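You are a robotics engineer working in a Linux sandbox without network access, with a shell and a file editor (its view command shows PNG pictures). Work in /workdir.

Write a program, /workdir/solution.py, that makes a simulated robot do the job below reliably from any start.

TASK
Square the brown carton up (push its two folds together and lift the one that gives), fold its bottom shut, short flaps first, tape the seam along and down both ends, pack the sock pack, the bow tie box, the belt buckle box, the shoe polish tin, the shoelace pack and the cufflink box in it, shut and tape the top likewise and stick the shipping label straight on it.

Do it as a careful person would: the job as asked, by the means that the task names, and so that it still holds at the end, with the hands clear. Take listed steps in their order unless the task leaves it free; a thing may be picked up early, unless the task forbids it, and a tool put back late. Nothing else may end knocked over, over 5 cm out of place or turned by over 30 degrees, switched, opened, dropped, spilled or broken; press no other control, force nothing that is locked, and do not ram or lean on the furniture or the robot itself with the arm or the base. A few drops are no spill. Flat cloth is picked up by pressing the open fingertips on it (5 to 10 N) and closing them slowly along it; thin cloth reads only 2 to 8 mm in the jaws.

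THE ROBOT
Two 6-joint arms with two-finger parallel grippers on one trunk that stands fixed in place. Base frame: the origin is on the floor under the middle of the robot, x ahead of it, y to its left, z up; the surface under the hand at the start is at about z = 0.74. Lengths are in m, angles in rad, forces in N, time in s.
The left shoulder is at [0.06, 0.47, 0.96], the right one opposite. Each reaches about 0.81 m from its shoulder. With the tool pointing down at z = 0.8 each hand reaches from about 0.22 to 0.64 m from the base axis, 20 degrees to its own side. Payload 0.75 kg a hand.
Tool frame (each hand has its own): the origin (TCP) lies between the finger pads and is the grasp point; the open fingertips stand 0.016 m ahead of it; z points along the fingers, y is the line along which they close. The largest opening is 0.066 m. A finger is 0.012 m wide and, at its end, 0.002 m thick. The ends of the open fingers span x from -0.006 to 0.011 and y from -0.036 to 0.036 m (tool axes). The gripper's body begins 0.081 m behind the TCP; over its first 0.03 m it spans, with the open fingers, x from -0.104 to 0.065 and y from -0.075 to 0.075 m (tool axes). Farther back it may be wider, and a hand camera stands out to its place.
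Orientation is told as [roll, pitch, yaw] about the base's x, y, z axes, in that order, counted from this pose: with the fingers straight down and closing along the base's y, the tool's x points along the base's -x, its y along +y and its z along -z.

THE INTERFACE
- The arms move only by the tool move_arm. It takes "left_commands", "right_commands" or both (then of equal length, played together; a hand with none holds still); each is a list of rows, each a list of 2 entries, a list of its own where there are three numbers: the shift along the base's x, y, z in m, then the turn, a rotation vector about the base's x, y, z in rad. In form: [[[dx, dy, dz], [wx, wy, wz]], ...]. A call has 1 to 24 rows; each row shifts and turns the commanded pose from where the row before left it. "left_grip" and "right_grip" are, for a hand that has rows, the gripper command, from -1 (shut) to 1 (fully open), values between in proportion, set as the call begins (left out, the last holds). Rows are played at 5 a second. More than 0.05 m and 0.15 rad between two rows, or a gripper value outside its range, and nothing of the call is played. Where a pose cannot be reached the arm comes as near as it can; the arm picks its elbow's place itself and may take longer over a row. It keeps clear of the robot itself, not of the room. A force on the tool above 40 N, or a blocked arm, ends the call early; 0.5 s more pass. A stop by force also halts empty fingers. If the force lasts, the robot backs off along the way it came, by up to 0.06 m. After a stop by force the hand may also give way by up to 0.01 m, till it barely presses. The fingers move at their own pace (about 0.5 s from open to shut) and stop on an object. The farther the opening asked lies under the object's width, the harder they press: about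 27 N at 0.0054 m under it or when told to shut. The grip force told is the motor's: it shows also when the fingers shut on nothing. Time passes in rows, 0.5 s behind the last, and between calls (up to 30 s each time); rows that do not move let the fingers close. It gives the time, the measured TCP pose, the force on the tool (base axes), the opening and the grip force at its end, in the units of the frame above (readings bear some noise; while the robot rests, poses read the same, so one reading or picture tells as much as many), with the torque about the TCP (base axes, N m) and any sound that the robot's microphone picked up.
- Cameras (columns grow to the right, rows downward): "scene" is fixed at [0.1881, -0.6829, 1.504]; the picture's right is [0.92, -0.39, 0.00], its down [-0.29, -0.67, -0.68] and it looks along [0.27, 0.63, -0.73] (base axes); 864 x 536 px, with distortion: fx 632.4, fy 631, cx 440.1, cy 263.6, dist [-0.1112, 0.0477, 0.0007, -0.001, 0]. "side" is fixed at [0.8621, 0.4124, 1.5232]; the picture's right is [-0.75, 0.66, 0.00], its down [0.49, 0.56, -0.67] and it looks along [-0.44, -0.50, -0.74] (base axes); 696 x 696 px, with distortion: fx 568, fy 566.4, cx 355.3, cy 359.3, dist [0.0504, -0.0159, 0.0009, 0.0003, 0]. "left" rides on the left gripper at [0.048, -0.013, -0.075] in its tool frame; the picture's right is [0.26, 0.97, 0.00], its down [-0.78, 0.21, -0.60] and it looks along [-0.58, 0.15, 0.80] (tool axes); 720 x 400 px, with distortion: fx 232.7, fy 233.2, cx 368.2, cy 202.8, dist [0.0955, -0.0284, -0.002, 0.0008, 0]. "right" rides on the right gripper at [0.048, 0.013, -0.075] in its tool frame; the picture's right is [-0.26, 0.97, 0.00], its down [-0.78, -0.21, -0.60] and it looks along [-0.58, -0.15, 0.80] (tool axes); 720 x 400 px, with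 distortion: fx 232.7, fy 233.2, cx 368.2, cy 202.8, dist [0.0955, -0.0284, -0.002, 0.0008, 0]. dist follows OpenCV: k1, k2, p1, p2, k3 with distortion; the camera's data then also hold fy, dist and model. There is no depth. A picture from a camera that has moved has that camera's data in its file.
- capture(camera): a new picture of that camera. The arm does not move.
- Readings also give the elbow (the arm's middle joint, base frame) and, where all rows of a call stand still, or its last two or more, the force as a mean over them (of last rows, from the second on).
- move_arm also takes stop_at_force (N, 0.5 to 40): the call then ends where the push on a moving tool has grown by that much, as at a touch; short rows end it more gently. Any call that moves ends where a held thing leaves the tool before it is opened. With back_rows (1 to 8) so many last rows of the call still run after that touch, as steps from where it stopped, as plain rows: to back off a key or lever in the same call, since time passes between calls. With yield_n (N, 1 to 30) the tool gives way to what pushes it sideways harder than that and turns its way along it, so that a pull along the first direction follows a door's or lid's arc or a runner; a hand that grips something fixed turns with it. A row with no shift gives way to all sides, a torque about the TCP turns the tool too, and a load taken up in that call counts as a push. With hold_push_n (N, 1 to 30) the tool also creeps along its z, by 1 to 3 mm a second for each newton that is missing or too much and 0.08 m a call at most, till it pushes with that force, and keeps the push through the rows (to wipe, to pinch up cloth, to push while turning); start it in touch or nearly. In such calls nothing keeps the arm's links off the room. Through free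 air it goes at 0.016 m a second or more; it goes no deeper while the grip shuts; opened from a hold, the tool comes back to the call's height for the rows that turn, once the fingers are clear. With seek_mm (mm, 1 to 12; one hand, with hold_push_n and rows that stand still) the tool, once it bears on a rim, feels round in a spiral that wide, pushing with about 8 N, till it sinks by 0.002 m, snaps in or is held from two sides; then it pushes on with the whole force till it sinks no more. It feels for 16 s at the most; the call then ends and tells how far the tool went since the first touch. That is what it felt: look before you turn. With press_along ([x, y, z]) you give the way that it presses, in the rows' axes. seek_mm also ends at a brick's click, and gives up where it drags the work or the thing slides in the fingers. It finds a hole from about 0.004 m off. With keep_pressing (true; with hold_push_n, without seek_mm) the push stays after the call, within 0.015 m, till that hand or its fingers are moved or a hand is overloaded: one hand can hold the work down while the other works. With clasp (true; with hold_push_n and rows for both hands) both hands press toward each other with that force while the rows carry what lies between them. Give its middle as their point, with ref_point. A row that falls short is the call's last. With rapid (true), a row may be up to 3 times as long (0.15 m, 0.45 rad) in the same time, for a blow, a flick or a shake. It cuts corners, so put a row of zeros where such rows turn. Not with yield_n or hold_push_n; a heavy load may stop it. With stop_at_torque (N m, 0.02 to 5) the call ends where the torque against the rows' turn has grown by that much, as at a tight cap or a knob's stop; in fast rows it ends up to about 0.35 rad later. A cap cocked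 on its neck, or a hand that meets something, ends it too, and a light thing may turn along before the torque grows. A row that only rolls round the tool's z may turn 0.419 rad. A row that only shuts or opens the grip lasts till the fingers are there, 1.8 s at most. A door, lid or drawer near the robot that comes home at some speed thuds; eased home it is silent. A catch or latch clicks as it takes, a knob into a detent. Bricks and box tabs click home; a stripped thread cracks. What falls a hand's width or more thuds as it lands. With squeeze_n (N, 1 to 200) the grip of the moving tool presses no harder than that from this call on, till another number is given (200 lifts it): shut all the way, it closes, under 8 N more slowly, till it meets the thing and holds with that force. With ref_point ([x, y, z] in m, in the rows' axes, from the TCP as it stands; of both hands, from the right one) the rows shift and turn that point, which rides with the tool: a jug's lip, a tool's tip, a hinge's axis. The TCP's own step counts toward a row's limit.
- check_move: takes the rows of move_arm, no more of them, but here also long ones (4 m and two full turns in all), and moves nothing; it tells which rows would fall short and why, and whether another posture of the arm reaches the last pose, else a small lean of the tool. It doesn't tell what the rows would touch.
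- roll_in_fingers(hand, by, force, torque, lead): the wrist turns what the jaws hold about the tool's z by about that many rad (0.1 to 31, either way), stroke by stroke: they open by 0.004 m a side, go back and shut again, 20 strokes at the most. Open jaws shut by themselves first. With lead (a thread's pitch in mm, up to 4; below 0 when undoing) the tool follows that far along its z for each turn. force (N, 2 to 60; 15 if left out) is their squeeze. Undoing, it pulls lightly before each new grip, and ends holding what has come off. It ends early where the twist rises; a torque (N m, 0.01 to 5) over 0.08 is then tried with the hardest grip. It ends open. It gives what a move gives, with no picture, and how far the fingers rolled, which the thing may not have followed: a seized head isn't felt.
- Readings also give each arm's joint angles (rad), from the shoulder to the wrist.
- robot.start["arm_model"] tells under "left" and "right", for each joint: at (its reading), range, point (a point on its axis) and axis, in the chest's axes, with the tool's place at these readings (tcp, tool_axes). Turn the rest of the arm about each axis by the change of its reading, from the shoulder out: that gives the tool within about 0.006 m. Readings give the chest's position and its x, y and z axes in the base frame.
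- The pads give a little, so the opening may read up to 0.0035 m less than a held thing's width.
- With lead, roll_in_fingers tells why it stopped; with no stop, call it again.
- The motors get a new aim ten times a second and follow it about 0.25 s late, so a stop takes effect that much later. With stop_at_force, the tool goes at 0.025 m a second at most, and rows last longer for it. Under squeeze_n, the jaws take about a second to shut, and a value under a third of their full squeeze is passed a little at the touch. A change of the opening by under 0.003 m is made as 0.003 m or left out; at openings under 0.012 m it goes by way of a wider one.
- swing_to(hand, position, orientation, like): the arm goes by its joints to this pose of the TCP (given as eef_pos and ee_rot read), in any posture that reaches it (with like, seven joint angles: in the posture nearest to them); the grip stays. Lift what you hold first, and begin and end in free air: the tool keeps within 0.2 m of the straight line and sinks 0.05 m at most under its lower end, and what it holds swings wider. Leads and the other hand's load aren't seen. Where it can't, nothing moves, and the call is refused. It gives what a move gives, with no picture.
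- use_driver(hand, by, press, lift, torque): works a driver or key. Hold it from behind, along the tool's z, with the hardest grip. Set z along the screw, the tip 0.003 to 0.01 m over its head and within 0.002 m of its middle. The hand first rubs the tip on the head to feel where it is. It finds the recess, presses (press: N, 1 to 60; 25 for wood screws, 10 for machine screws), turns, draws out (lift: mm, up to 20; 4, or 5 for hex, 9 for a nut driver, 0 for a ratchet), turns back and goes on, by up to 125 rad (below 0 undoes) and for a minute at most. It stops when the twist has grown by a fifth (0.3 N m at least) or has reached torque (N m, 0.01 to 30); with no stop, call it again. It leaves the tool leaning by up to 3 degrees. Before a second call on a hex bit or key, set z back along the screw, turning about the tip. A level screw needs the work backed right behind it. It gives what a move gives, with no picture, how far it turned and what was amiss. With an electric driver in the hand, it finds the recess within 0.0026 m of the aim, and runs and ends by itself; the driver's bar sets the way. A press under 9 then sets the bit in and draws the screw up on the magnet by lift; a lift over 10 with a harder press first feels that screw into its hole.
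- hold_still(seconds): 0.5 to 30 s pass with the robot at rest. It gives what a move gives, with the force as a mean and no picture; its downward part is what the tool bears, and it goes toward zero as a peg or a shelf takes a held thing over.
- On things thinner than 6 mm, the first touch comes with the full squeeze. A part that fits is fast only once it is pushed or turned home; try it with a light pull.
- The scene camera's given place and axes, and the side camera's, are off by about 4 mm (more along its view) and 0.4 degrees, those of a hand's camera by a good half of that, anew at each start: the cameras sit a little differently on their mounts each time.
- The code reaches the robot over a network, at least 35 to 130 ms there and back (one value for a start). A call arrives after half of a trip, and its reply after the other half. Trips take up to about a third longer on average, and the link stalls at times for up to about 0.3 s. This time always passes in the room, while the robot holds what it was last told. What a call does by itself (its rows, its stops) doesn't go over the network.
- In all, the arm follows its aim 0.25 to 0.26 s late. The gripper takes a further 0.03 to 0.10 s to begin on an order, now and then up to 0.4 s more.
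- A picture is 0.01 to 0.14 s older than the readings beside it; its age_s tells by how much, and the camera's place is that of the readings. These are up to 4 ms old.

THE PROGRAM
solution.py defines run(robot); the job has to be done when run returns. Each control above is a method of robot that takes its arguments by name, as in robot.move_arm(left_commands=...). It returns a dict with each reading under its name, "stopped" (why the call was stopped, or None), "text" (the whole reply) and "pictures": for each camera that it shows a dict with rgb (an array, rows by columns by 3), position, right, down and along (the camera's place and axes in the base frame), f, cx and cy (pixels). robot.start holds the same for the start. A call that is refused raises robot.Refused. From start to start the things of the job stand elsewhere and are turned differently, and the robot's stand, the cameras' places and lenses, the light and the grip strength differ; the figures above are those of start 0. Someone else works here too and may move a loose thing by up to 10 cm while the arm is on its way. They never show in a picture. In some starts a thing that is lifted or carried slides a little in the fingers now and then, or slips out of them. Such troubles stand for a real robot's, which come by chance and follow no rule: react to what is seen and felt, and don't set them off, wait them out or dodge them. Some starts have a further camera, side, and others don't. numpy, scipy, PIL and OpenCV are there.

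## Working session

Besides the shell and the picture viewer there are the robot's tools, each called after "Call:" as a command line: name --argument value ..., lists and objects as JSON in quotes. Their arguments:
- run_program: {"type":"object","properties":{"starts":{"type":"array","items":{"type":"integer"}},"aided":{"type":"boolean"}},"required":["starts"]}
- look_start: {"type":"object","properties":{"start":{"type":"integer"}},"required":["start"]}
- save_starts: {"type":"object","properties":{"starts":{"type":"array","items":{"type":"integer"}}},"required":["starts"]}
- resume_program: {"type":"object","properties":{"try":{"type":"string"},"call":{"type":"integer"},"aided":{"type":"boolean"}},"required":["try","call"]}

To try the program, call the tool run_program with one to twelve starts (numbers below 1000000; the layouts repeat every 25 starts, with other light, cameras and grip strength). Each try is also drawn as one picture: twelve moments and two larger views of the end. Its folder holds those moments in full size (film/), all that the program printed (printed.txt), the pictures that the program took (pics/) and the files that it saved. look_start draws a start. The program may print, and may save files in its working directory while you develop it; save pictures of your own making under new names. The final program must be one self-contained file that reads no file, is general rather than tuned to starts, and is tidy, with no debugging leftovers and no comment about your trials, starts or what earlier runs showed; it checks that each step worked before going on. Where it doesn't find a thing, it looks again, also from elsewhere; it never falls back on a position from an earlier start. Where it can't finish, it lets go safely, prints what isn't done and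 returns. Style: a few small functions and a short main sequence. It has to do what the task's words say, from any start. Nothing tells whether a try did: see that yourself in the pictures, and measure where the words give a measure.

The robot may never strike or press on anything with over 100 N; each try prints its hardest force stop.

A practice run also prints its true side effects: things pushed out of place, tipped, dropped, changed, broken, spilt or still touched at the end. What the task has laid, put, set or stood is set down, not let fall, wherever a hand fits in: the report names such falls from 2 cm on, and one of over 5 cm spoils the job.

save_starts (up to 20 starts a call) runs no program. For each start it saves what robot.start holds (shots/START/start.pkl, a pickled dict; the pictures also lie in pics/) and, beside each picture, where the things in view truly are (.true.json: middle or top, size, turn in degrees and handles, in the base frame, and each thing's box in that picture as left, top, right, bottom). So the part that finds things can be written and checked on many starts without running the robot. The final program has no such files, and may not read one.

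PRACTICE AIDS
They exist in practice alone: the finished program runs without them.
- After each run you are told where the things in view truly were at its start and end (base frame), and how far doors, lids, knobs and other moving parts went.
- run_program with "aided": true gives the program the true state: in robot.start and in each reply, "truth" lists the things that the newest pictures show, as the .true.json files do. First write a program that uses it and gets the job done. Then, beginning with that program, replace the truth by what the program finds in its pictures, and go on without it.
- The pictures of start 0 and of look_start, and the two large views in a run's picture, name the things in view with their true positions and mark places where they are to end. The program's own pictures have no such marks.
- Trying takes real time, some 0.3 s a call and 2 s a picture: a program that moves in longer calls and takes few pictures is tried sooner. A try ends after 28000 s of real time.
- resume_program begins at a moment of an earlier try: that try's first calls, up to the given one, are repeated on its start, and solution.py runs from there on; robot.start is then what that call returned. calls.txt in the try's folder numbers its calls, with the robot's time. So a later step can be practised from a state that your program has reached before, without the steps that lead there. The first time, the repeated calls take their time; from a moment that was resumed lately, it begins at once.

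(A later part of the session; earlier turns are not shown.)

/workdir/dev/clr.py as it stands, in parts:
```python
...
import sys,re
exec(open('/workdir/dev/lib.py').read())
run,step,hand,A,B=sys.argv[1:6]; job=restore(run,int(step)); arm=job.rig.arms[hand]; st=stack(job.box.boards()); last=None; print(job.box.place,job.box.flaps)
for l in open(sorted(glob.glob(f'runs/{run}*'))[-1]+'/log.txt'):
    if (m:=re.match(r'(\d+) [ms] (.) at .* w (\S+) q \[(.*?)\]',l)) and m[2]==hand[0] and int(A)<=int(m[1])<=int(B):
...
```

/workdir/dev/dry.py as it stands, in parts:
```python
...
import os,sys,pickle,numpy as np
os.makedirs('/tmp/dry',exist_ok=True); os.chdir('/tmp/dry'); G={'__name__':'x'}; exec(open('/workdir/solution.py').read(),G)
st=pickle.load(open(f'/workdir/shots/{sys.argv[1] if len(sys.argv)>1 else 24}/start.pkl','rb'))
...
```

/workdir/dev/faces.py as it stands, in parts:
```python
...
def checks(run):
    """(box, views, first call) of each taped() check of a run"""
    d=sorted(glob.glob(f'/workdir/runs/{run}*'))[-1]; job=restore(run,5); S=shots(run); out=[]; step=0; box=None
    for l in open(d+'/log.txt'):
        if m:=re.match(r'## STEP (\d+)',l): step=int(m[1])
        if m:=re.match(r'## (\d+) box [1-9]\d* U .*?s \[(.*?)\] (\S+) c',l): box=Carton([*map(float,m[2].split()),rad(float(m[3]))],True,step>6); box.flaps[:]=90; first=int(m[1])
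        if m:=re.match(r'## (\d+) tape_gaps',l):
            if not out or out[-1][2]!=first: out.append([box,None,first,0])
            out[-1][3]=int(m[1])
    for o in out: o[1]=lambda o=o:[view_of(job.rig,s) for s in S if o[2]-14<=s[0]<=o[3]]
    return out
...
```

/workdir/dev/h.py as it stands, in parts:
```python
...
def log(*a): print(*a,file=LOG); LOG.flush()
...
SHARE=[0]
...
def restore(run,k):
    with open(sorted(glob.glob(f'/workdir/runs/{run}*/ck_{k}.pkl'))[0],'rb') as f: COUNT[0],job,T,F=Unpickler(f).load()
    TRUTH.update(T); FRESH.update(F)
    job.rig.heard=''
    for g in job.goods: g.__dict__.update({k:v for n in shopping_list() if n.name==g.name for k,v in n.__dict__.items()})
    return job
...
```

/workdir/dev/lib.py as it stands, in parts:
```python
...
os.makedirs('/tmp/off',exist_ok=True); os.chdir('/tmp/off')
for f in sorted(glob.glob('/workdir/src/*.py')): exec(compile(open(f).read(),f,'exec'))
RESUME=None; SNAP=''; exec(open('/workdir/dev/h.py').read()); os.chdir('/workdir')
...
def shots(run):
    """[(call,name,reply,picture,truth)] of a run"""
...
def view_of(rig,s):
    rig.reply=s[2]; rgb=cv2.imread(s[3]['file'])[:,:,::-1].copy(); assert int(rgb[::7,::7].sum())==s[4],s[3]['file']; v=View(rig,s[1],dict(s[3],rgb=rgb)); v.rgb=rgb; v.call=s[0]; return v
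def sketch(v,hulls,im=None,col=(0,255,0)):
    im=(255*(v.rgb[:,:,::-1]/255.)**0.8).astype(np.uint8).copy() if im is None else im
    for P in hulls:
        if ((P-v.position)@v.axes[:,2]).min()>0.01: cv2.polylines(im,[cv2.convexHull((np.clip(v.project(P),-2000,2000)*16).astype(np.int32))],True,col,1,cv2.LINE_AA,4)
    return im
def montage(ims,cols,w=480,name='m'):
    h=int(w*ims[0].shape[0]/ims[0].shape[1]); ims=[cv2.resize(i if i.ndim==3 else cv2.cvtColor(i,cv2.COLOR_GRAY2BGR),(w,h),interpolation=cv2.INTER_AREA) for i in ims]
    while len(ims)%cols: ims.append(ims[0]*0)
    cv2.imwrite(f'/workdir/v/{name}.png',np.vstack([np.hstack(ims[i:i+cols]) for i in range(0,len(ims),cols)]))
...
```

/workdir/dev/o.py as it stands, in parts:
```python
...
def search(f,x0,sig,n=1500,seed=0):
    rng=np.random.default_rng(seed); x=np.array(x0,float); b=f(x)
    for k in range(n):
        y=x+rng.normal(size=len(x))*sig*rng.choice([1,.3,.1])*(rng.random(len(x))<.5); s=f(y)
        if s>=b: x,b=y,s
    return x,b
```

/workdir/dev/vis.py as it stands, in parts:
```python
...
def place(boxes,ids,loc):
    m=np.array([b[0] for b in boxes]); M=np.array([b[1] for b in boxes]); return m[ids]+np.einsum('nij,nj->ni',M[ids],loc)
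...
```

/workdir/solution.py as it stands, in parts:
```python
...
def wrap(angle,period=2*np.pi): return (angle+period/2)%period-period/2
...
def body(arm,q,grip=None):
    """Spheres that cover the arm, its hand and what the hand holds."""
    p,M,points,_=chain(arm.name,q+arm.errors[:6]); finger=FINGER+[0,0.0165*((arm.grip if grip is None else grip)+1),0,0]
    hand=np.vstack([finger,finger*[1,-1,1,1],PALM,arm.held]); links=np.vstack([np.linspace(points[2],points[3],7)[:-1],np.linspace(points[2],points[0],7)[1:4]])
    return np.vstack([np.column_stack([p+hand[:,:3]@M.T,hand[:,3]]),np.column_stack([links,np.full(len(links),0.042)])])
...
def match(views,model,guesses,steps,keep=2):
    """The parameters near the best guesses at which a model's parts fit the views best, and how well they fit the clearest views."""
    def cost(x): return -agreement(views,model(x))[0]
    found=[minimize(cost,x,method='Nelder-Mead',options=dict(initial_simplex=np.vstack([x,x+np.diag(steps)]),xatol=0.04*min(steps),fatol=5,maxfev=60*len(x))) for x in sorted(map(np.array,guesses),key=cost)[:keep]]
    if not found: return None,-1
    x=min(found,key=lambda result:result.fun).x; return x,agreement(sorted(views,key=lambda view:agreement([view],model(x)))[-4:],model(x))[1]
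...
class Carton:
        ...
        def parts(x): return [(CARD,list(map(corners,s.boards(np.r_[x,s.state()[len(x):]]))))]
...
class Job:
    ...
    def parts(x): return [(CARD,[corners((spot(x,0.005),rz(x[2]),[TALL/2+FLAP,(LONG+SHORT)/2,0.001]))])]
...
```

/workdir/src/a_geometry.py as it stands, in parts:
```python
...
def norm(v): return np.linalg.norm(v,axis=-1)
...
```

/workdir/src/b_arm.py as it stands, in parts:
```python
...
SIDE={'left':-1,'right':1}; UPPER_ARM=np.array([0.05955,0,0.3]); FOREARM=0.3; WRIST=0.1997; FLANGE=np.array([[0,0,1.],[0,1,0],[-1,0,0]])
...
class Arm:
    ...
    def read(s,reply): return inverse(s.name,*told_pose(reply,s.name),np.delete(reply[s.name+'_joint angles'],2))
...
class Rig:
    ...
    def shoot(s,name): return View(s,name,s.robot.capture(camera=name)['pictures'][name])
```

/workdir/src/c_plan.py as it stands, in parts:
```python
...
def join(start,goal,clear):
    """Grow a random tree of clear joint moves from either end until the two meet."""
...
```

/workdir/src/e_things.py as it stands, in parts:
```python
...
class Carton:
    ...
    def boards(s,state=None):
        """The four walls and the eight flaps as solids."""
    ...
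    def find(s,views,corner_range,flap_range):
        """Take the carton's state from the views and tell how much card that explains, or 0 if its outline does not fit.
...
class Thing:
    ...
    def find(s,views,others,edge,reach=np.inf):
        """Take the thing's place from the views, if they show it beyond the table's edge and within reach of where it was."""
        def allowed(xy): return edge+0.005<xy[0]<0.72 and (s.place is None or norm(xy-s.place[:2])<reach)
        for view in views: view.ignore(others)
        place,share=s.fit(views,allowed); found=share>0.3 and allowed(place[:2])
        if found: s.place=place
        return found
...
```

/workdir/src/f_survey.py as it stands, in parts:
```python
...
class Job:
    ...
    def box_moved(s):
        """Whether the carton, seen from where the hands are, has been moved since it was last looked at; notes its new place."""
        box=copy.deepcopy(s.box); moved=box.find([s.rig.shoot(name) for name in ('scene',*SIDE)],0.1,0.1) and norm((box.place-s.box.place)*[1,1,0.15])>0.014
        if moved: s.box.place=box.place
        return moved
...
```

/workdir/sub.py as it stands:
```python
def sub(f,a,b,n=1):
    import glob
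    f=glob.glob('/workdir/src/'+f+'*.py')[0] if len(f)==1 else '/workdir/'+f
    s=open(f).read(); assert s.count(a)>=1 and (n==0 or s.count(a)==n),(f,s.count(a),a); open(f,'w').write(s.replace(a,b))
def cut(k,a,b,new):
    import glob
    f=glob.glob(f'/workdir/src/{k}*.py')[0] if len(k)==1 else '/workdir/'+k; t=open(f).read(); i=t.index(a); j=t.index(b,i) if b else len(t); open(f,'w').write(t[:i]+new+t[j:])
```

```bash
cd /workdir && cat > /tmp/t6.py <<'E'
exec(open('/workdir/dev/lib.py').read())
import re
rng=np.random.default_rng(0); ims=[]
for d in sorted(glob.glob('/workdir/runs/085_*')):
    run=d.split('/')[-1]; L=open(d+'/log.txt').read(); SS=None; n=0
    for m in re.finditer(r'## (\d+) box 0 U (\S+) .*\n## \d+ moved',L):
        c=int(m[1]); step=int(re.findall(r'## STEP (\d+)',L[:m.start()])[-1]); n+=1
        if n>2: break
        job=restore(run,step); SS=SS or shots(run); S=[s for s in SS if c-3<s[0]<=c]; V=[view_of(job.rig,s) for s in S]; out=[]
        if n==1 and len(ims)<9: ims+=[sketch(v,list(map(corners,job.box.boards()))) for v in V]
        for vs in (V[:1],[V[0],V[2]]):
            for off in (0,0.06):
                box=copy.deepcopy(job.box); a=rng.uniform(0,6.28); box.place[:2]+=off*np.array([np.cos(a),np.sin(a)]); r=box.find(vs,0.1,0.1); out.append('%.2f %3.0f'%(SHARE[0],1000*norm((box.place-job.box.place)*[1,1,.15])))
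        print(run[-2:],c,step,m[2],' | '.join(out))
montage(ims,3,500)
E
python3 /tmp/t6.py
```

```text
83 618 9 0.13 0.88   1 | 0.88   1 | 0.88   1 | 0.88   1
83 680 9 0.07 0.85   1 | 0.85   1 | 0.85   1 | 0.85   1
85 633 9 0.23 0.77   9 | 0.76   9 | 0.77   9 | 0.76   9
85 677 9 0.11 0.84  10 | 0.85  10 | 0.84  10 | 0.85  10
89 628 9 0.11 0.83   3 | 0.83   3 | 0.83   3 | 0.83   3
89 648 9 0.09 0.85   3 | 0.85   3 | 0.85   3 | 0.85   3
90 568 9 0.17 0.93   1 | 0.92   1 | 0.93   1 | 0.21  60
90 618 9 0.19 0.84   7 | 0.23  60 | 0.84   7 | 0.84   7
91 680 9 0.20 0.70   1 | 0.70   1 | 0.70   1 | 0.70   1
91 703 9 0.14 0.60   1 | 0.60   1 | 0.60   1 | 0.60   1
96 629 9 0.14 0.67   1 | 0.67   1 | 0.67   1 | 0.67   1
96 673 9 0.14 0.73   4 | 0.73   4 | 0.73   4 | 0.73   4
97 544 8 0.28 0.88   2 | 0.88   2 | 0.28   0 | 0.28  60
97 632 9 0.29 0.86   3 | 0.86   3 | 0.86   3 | 0.86   3
98 700 8 0.36 0.86   1 | 0.86   1 | 0.36   0 | 0.23  60
98 772 9 0.12 0.69   2 | 0.69   2 | 0.69   2 | 0.69   2
99 1050 9 0.18 0.92   2 | 0.92   2 | 0.92   2 | 0.92   2
99 1072 9 0.20 0.87   2 | 0.87   2 | 0.87   2 | 0.87   2
```

```bash
cd /workdir && python3 --version; python3 -c "import black" 2>&1 | tail -1; python3 -c "import pyflakes" 2>&1 | tail -1; cat mk; cat > /tmp/e.py <<'E'
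exec(open('/workdir/sub.py').read())
sub('f','''        box=copy.deepcopy(s.box); moved=box.find([s.rig.shoot(name) for name in ('scene',*SIDE)],0.1,0.1) and norm((box.place-s.box.place)*[1,1,0.15])>0.014
''','''        box=copy.deepcopy(s.box); views=[s.rig.shoot(name) for name in ('scene',*SIDE)]
        moved=(box.find(views,0.1,0.1) or box.find(views[:1],0.1,0.1)) and norm((box.place-s.box.place)*[1,1,0.15])>0.014
''')
E
python3 /tmp/e.py; (python3 dev/dry3.py 085_start92 085_start93 085_start95 085_start98 2>&1 | tail -12 | cut -c1-200)
```

```text
Python 3.13.15
ModuleNotFoundError: No module named 'black'
ModuleNotFoundError: No module named 'pyflakes'
#!/bin/bash
# mk [STOP] [RUN STEP]: dev build; EXP=file appends an experiment
cd /workdir; R=None; [ -n "$2" ] && R="('$2',$3)"
{ cat src/*.py; echo "RESUME=$R; STOP=${1:-99}; SNAP='$SNAP'"; cat dev/h.py $EXP; } > solution.py; python3 -m py_compile solution.py
17 085_start92 ok drag 0 slides 0 bow t@0.58,0.24:12 sock @0.27,0.25:11 shoel@0.51,0.07:10 28s
18 085_start93 ok drag 1 slides 0 bow t@0.64,0.37:12 sock @0.34,0.15:12 21s
20 085_start95 ok drag 0 slides 0 bow t@0.44,0.15:6 shoel@0.54,0.13:12 23s
23 085_start98 ok drag 0 slides 0 bow t@0.66,0.30:12 sock @0.33,0.14:12 shoel@0.43,0.14:12 25s
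```

```bash
cd /workdir && cat > final.py <<'E'
"""Build the tidy, self-contained solution.py from src/."""
import ast,glob,io,re,sys,textwrap,tokenize
WIDTH=118; P=ast._Precedence
class Un(ast._Unparser):
    def visit_Return(s,n):
        if n.value: s.set_precedence(P.TUPLE,n.value)
        super().visit_Return(n)
    def visit_Assign(s,n): s.set_precedence(P.TUPLE,n.value); super().visit_Assign(n)
    def visit_Yield(s,n):
        with s.require_parens(P.YIELD,n): s.write('yield '); s.set_precedence(P.TUPLE,n.value); s.traverse(n.value)
    def visit_BoolOp(s,n):
        op=s.boolops[n.op.__class__.__name__]; prec=s.boolop_precedence[op]
        def each(v): s.set_precedence(P.NOT,v); s.traverse(v)
        with s.require_parens(prec,n): s.interleave(lambda:s.write(f' {op} '),each,n.values)
    def visit_Call(s,n):
        if len(n.args)==1 and not n.keywords and isinstance(n.args[0],ast.GeneratorExp): s.set_precedence(P.ATOM,n.func); s.traverse(n.func); s.traverse(n.args[0])
        else: super().visit_Call(n)
    def visit_Starred(s,n): s.write('*'); s.set_precedence(P.ATOM,n.value); s.traverse(n.value)
    def visit_Constant(s,n):
        if isinstance(n.value,float) and 'e' in repr(n.value): s.write(repr(n.value).replace('e-0','e-'))
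        else: super().visit_Constant(n)
def code(n): return Un().visit(n)
TOKEN=re.compile(r'''f?'(?:[^'\\]|\\.)*'|f?"(?:[^"\\]|\\.)*"|\d+\.?\d*(?:e-?\d+)?j?|\w+|\*\*|//|[=!<>+\-*/|]=|\s+|.''')
RANK={'for':9,',':8,'if':7,'else':7,'or':6,'and':5,'<':4,'>':4,'<=':4,'>=':4,'==':4,'!=':4,'is':4,'|':3.5,'&':3.2,'+':3,'-':3,'*':2,'/':2,'@':2}
def scan(text):
    """Top-level break points (position, rank) and top-level bracket spans."""
    depth=0; breaks=[]; spans=[]; lam=False; target=False
    for m in TOKEN.finditer(text):
        t=m[0]; i=m.start()
        if t in '([{':
            if depth==0: start=i
            depth+=1
        elif t in ')]}':
            depth-=1
            if depth==0: spans.append((start,i))
        elif depth==0:
            if t=='lambda': lam=True
            elif t==':' : lam=False
            elif t=='in': target=False
            elif t==',':
                if not lam and not target and text[i+1:i+2]==' ': breaks.append((i+1,8))
            elif t in RANK and i and text[i-1]==' ' and text[m.end():m.end()+1]==' ':
                breaks.append((i-1,9 if t=='if' and any(r==9 for _,r in breaks) else RANK[t])); target=target or t=='for'
    return breaks,spans
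def inside(text,pad,end=''):
    """Lines for an expression or a list that stands within brackets."""
    if pad+len(text)+len(end)<=WIDTH: return [' '*pad+text+end]
    breaks,spans=scan(text)
    if not breaks: return bracket('',text,end,pad)
    top=max(r for _,r in breaks); cuts=[0]+[i for i,r in breaks if r==top]+[len(text)]; parts=[text[a:b].strip() for a,b in zip(cuts,cuts[1:])]; parts[-1]+=end; out=[]; open_=False
    for part in parts:
        if open_ and len(out[-1])+1+len(part)<=WIDTH and not (top==8 and len(part)>60): out[-1]+=' '+part; continue
        lead=re.match(r'(?:(?:for .*? in|if|else|or|and|is|[-+*/@|&<>=!]+) )?',part)[0]; tail=re.search(r',?$',part)[0]; core=part[len(lead):len(part)-len(tail)]
        if pad+len(part)<=WIDTH: lines=[' '*pad+part]
        elif not lead and scan(core)[0] and max(b-a for a,b in scan(core)[1]+[(0,0)])<len(core)*0.6: lines=inside(core,pad,tail)
        else: lines=bracket(lead,core,tail,pad)
        out+=lines; open_=len(lines)==1
    return out
def bracket(head,text,end,pad):
    """Open up a pair of brackets of the text."""
    spans=[(a,b) for a,b in scan(text)[1] if b-a>1 and pad+len(head)+a<WIDTH and pad+len(text)-b+len(end)<=WIDTH]
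    if not spans: return [' '*pad+head+'(']+inside(text,pad+4)+[' '*pad+')'+end] if scan(text)[0] else [' '*pad+head+text+end]
    a,b=max(spans,key=lambda span:span[1]-span[0]); return [' '*pad+head+text[:a+1]]+inside(text[a+1:b],pad+4)+[' '*pad+text[b:]+end]
def line(head,text,end,pad):
    if pad+len(head+text+end)<=WIDTH: return [' '*pad+head+text+end]
    breaks,spans=scan(text)
    if head and breaks and not head.startswith(('def','with')) and (max(b-a for a,b in spans+[(0,0)])<len(text)*0.7 or max(r for _,r in breaks)>=5): return [' '*pad+head+'(']+inside(text,pad+4)+[' '*pad+')'+end]
    return bracket(head,text,end,pad)
def doc(text,pad):
    paras=[' '.join(p.split()) for p in text.strip().split('\n\n')]
    if len(paras)==1 and pad+len(paras[0])+6<=WIDTH: return [' '*pad+'"""'+paras[0]+'"""']
    paras[0]='"""'+paras[0]; out=[]
    for p in paras: out+=textwrap.wrap(p,WIDTH,initial_indent=' '*pad,subsequent_indent=' '*pad)+['']
    return out[:-1]+[' '*pad+'"""']
def block(body,pad):
    out=[]; gap=2 if pad==0 else 1; after_def=False
    def blank(n):
        while out and out[-1]=='': out.pop()
        if out: out.extend(['']*n)
    for k,n in enumerate(body):
        is_def=isinstance(n,(ast.FunctionDef,ast.ClassDef)); name=isinstance(n,ast.Assign) and getattr(n.targets[0],'id','')
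        if is_def or after_def: blank(gap)
        after_def=is_def
        if name=='SECTION': blank(2); out+=[f'# --- {n.value.value} '.ljust(WIDTH,'-'),'']
        elif name=='NOTE': blank(2 if isinstance(body[k-1],(ast.FunctionDef,ast.ClassDef)) else 1); out+=textwrap.wrap(n.value.value,WIDTH,initial_indent='# ',subsequent_indent='# ')
        elif isinstance(n,ast.Expr) and isinstance(n.value,ast.Constant): out+=doc(n.value.value,pad)+['']*(pad==0)
        elif isinstance(n,ast.FunctionDef):
            text=code(n).split('\n')[0]; out+=line('def ',text[4:-1],':',pad)+block(n.body,pad+4)
        elif isinstance(n,ast.ClassDef):
            inner=block(n.body,pad+4); out+=[code(n).split('\n')[0]]
            if ast.get_docstring(n) and len(n.body)>1 and not isinstance(n.body[1],ast.FunctionDef): d=len(doc(ast.get_docstring(n),pad+4)); inner.insert(d,'')
            out+=inner
        elif isinstance(n,(ast.If,ast.While,ast.For,ast.With)):
            word=None
            while True:
                text=code(n).split('\n')[0][:-1]; head=re.match(r'if |while |with |for .*? in ',text)[0]; out+=line(word or head,text[len(head):],':',pad)+block(n.body,pad+4); rest=getattr(n,'orelse',[])
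                if isinstance(n,ast.If) and len(rest)==1 and isinstance(rest[0],ast.If): n=rest[0]; word='elif '; continue
                if rest: out+=[' '*pad+'else:']+block(rest,pad+4)
                break
        elif isinstance(n,ast.Try):
            out+=[' '*pad+'try:']+block(n.body,pad+4); assert not n.orelse and not n.finalbody
            for h in n.handlers: out+=[' '*pad+code(h).strip().split('\n')[0]]+block(h.body,pad+4)
        else:
            text=code(n); head=re.match(r'return |raise |yield ',text); head=head[0] if head else ''
            if isinstance(n,(ast.Assign,ast.AugAssign)): head=text[:len(text)-len(code(ast.Return(n.value))[7:])]
            if isinstance(n,ast.Import) and pad==0 and n.names[0].name=='cv2': blank(1)
            out+=line(head,text[len(head):],'',pad)
    return out
tree=ast.parse(''.join(open(f).read() for f in sorted(glob.glob('/workdir/src/*.py'))))
for cls in [n for n in tree.body if isinstance(n,ast.ClassDef)]:
    for n in ast.walk(cls):
        if isinstance(n,ast.Name) and n.id=='s': n.id='self'
        if isinstance(n,ast.arg) and n.arg=='s': n.arg='self'
text='\n'.join(block(tree.body,0))+'\n'
def plain(t):
    t.body=[n for n in t.body if not (isinstance(n,ast.Assign) and getattr(n.targets[0],'id','') in ('SECTION','NOTE'))]
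    for n in ast.walk(t):
        if isinstance(n,ast.Expr) and isinstance(n.value,ast.Constant): n.value.value=' '.join(n.value.value.split())
    return ast.dump(t)
assert plain(ast.parse(text))==plain(tree)
open(sys.argv[1] if sys.argv[1:] else '/workdir/solution.py','w').write(text); L=text.split('\n'); print(len(L),'lines, longest',max(map(len,L)),'over',sum(len(l)>WIDTH for l in L))
E
python3 final.py /tmp/final.py && sed -n '1,60p;1130,1200p' /tmp/final.py
```

```text
3039 lines, longest 140 over 1
"""Set up a folding carton, tape its bottom, pack it, tape its top and label it.

Poses are pairs (position, axes) in the base frame, solids are triples (middle, axes, half sizes), and a place is x, y
and a heading on the table. Both arms and the cameras are first calibrated on the flat carton's outline.
"""

import contextlib
import copy

import cv2
import numpy as np
from scipy import ndimage
from scipy.optimize import least_squares, minimize
from scipy.spatial.transform import Rotation


# --- Geometry -------------------------------------------------------------------------------------------------------

X, Y, Z = np.eye(3)
NO_PUSH = np.zeros(3)
DOWN = np.diag([-1.0, 1, -1])
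TABLE = 0.74
rad = np.radians


class Trouble(Exception):
    """Something that keeps a step from being done."""


class Unreachable(Trouble):
    """A pose or a way that an arm cannot take."""


def rx(a):
    c, s = np.cos(a), np.sin(a)
    return np.array([[1, 0, 0], [0, c, -s], [0, s, c]])


def ry(a):
    c, s = np.cos(a), np.sin(a)
    return np.array([[c, 0, s], [0, 1, 0], [-s, 0, c]])


def rz(a):
    c, s = np.cos(a), np.sin(a)
    return np.array([[c, -s, 0], [s, c, 0], [0, 0, 1]])


def rv(vector):
    return Rotation.from_rotvec(vector).as_matrix()


def turn_of(M):
    return Rotation.from_matrix(M).as_rotvec()


def norm(v):
    return np.linalg.norm(v, axis=-1)

            [(*xy, heading) for xy in spots for heading in self.headings]
            + ([] if self.place is None else [self.place])
        )
        if not guesses:
            return None, 0
        place, _ = match(views, self.painted, guesses, [0.005, 0.005, 0.1])
        return match(
            views, self.painted, [place] + [(*place[:2], heading) for heading in self.headings], [0.003, 0.003, 0.1]
        )

    def find(self, views, others, edge, reach=np.inf):
        """Take the thing's place from the views, if they show it beyond the table's edge and within reach of where it
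        was.
        """

        def allowed(xy):
            return edge + 0.005 < xy[0] < 0.72 and (self.place is None or norm(xy - self.place[:2]) < reach)

        for view in views:
            view.ignore(others)
        place, share = self.fit(views, allowed)
        found = share > 0.3 and allowed(place[:2])
        if found:
            self.place = place
        return found


class Gun(Thing):
    """The tape gun. Its place is that of its roll, with x along the handle to the front; `roller` is from there."""

    name = 'tape gun'
    home = None
    patch = BLUE, 0.053, 0.001, 0.008
    headings = np.arange(0, 6.2, 0.26)
    roller = np.array([0.103, -0.059, 0.029])
    handle = corners(block([-0.192, -0.036, 0.013], [-0.062, -0.014, 0.045]))
    roll = drum(Z * 0.029, 0.0535, 0.024)
    hub = drum(Z * 0.053, 0.037, 0.001)
    parts = [(BLUE, handle, 1), (ORANGE, roll, 1), (ORANGE, hub, -1), (BLUE, hub, 1)]
    blocks = (
        [block([-x, -y, 0], [x, y, 0.056]) for x, y in ((0.054, 0.022), (0.04, 0.04), (0.022, 0.054))]
        + [block([-0.195, -0.04, 0], [-0.04, -0.01, 0.047]), block([0.03, -0.072, 0], [0.115, -0.03, 0.058])]
    )


class Label(Thing):
    """The label on its feeder. Its place is that of its middle, with x pointing away from its free end."""

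    name = 'label'
    skew = None
    size = np.array([0.114, 0.076])
    height = 0.075
    patch = WHITE, height, 0.002, 0.012
    headings = np.arange(0, 6.2, 0.35)
    blocks = [
        block([-0.034, -0.059, 0], [0.086, 0.059, height]),
        block([*(-size / 2), height - 0.001], [*(size / 2), height + 0.001])
    ]
    parts = [(DARK, corners(blocks[0]), 1), (DARK, corners(blocks[1]), -1), (LIGHT, corners(blocks[1]), 1)]


class Good(Thing):
    """One of the things to pack, with the stack (row) that it goes on and how far the hand tilts to get it there."""

    def __init__(self, name, paint, size, row, tilt):
        self.name = name
        self.paint = paint
        self.row = row
        self.tilt = rad(tilt)
        self.round = 'tin' in name
        self.lay(size)
```

```bash
cd /workdir && awk 'length>118' /tmp/final.py; ./mk; df -h /workdir | tail -1
```

```text
        heights[gaps(np.column_stack([floor, np.full(len(floor), 0.014)]), stack([(spot(middle), M, half)])).reshape(heights.shape) < 0] = 0
/dev/vda        252G  5.5G   76G   7% /
```

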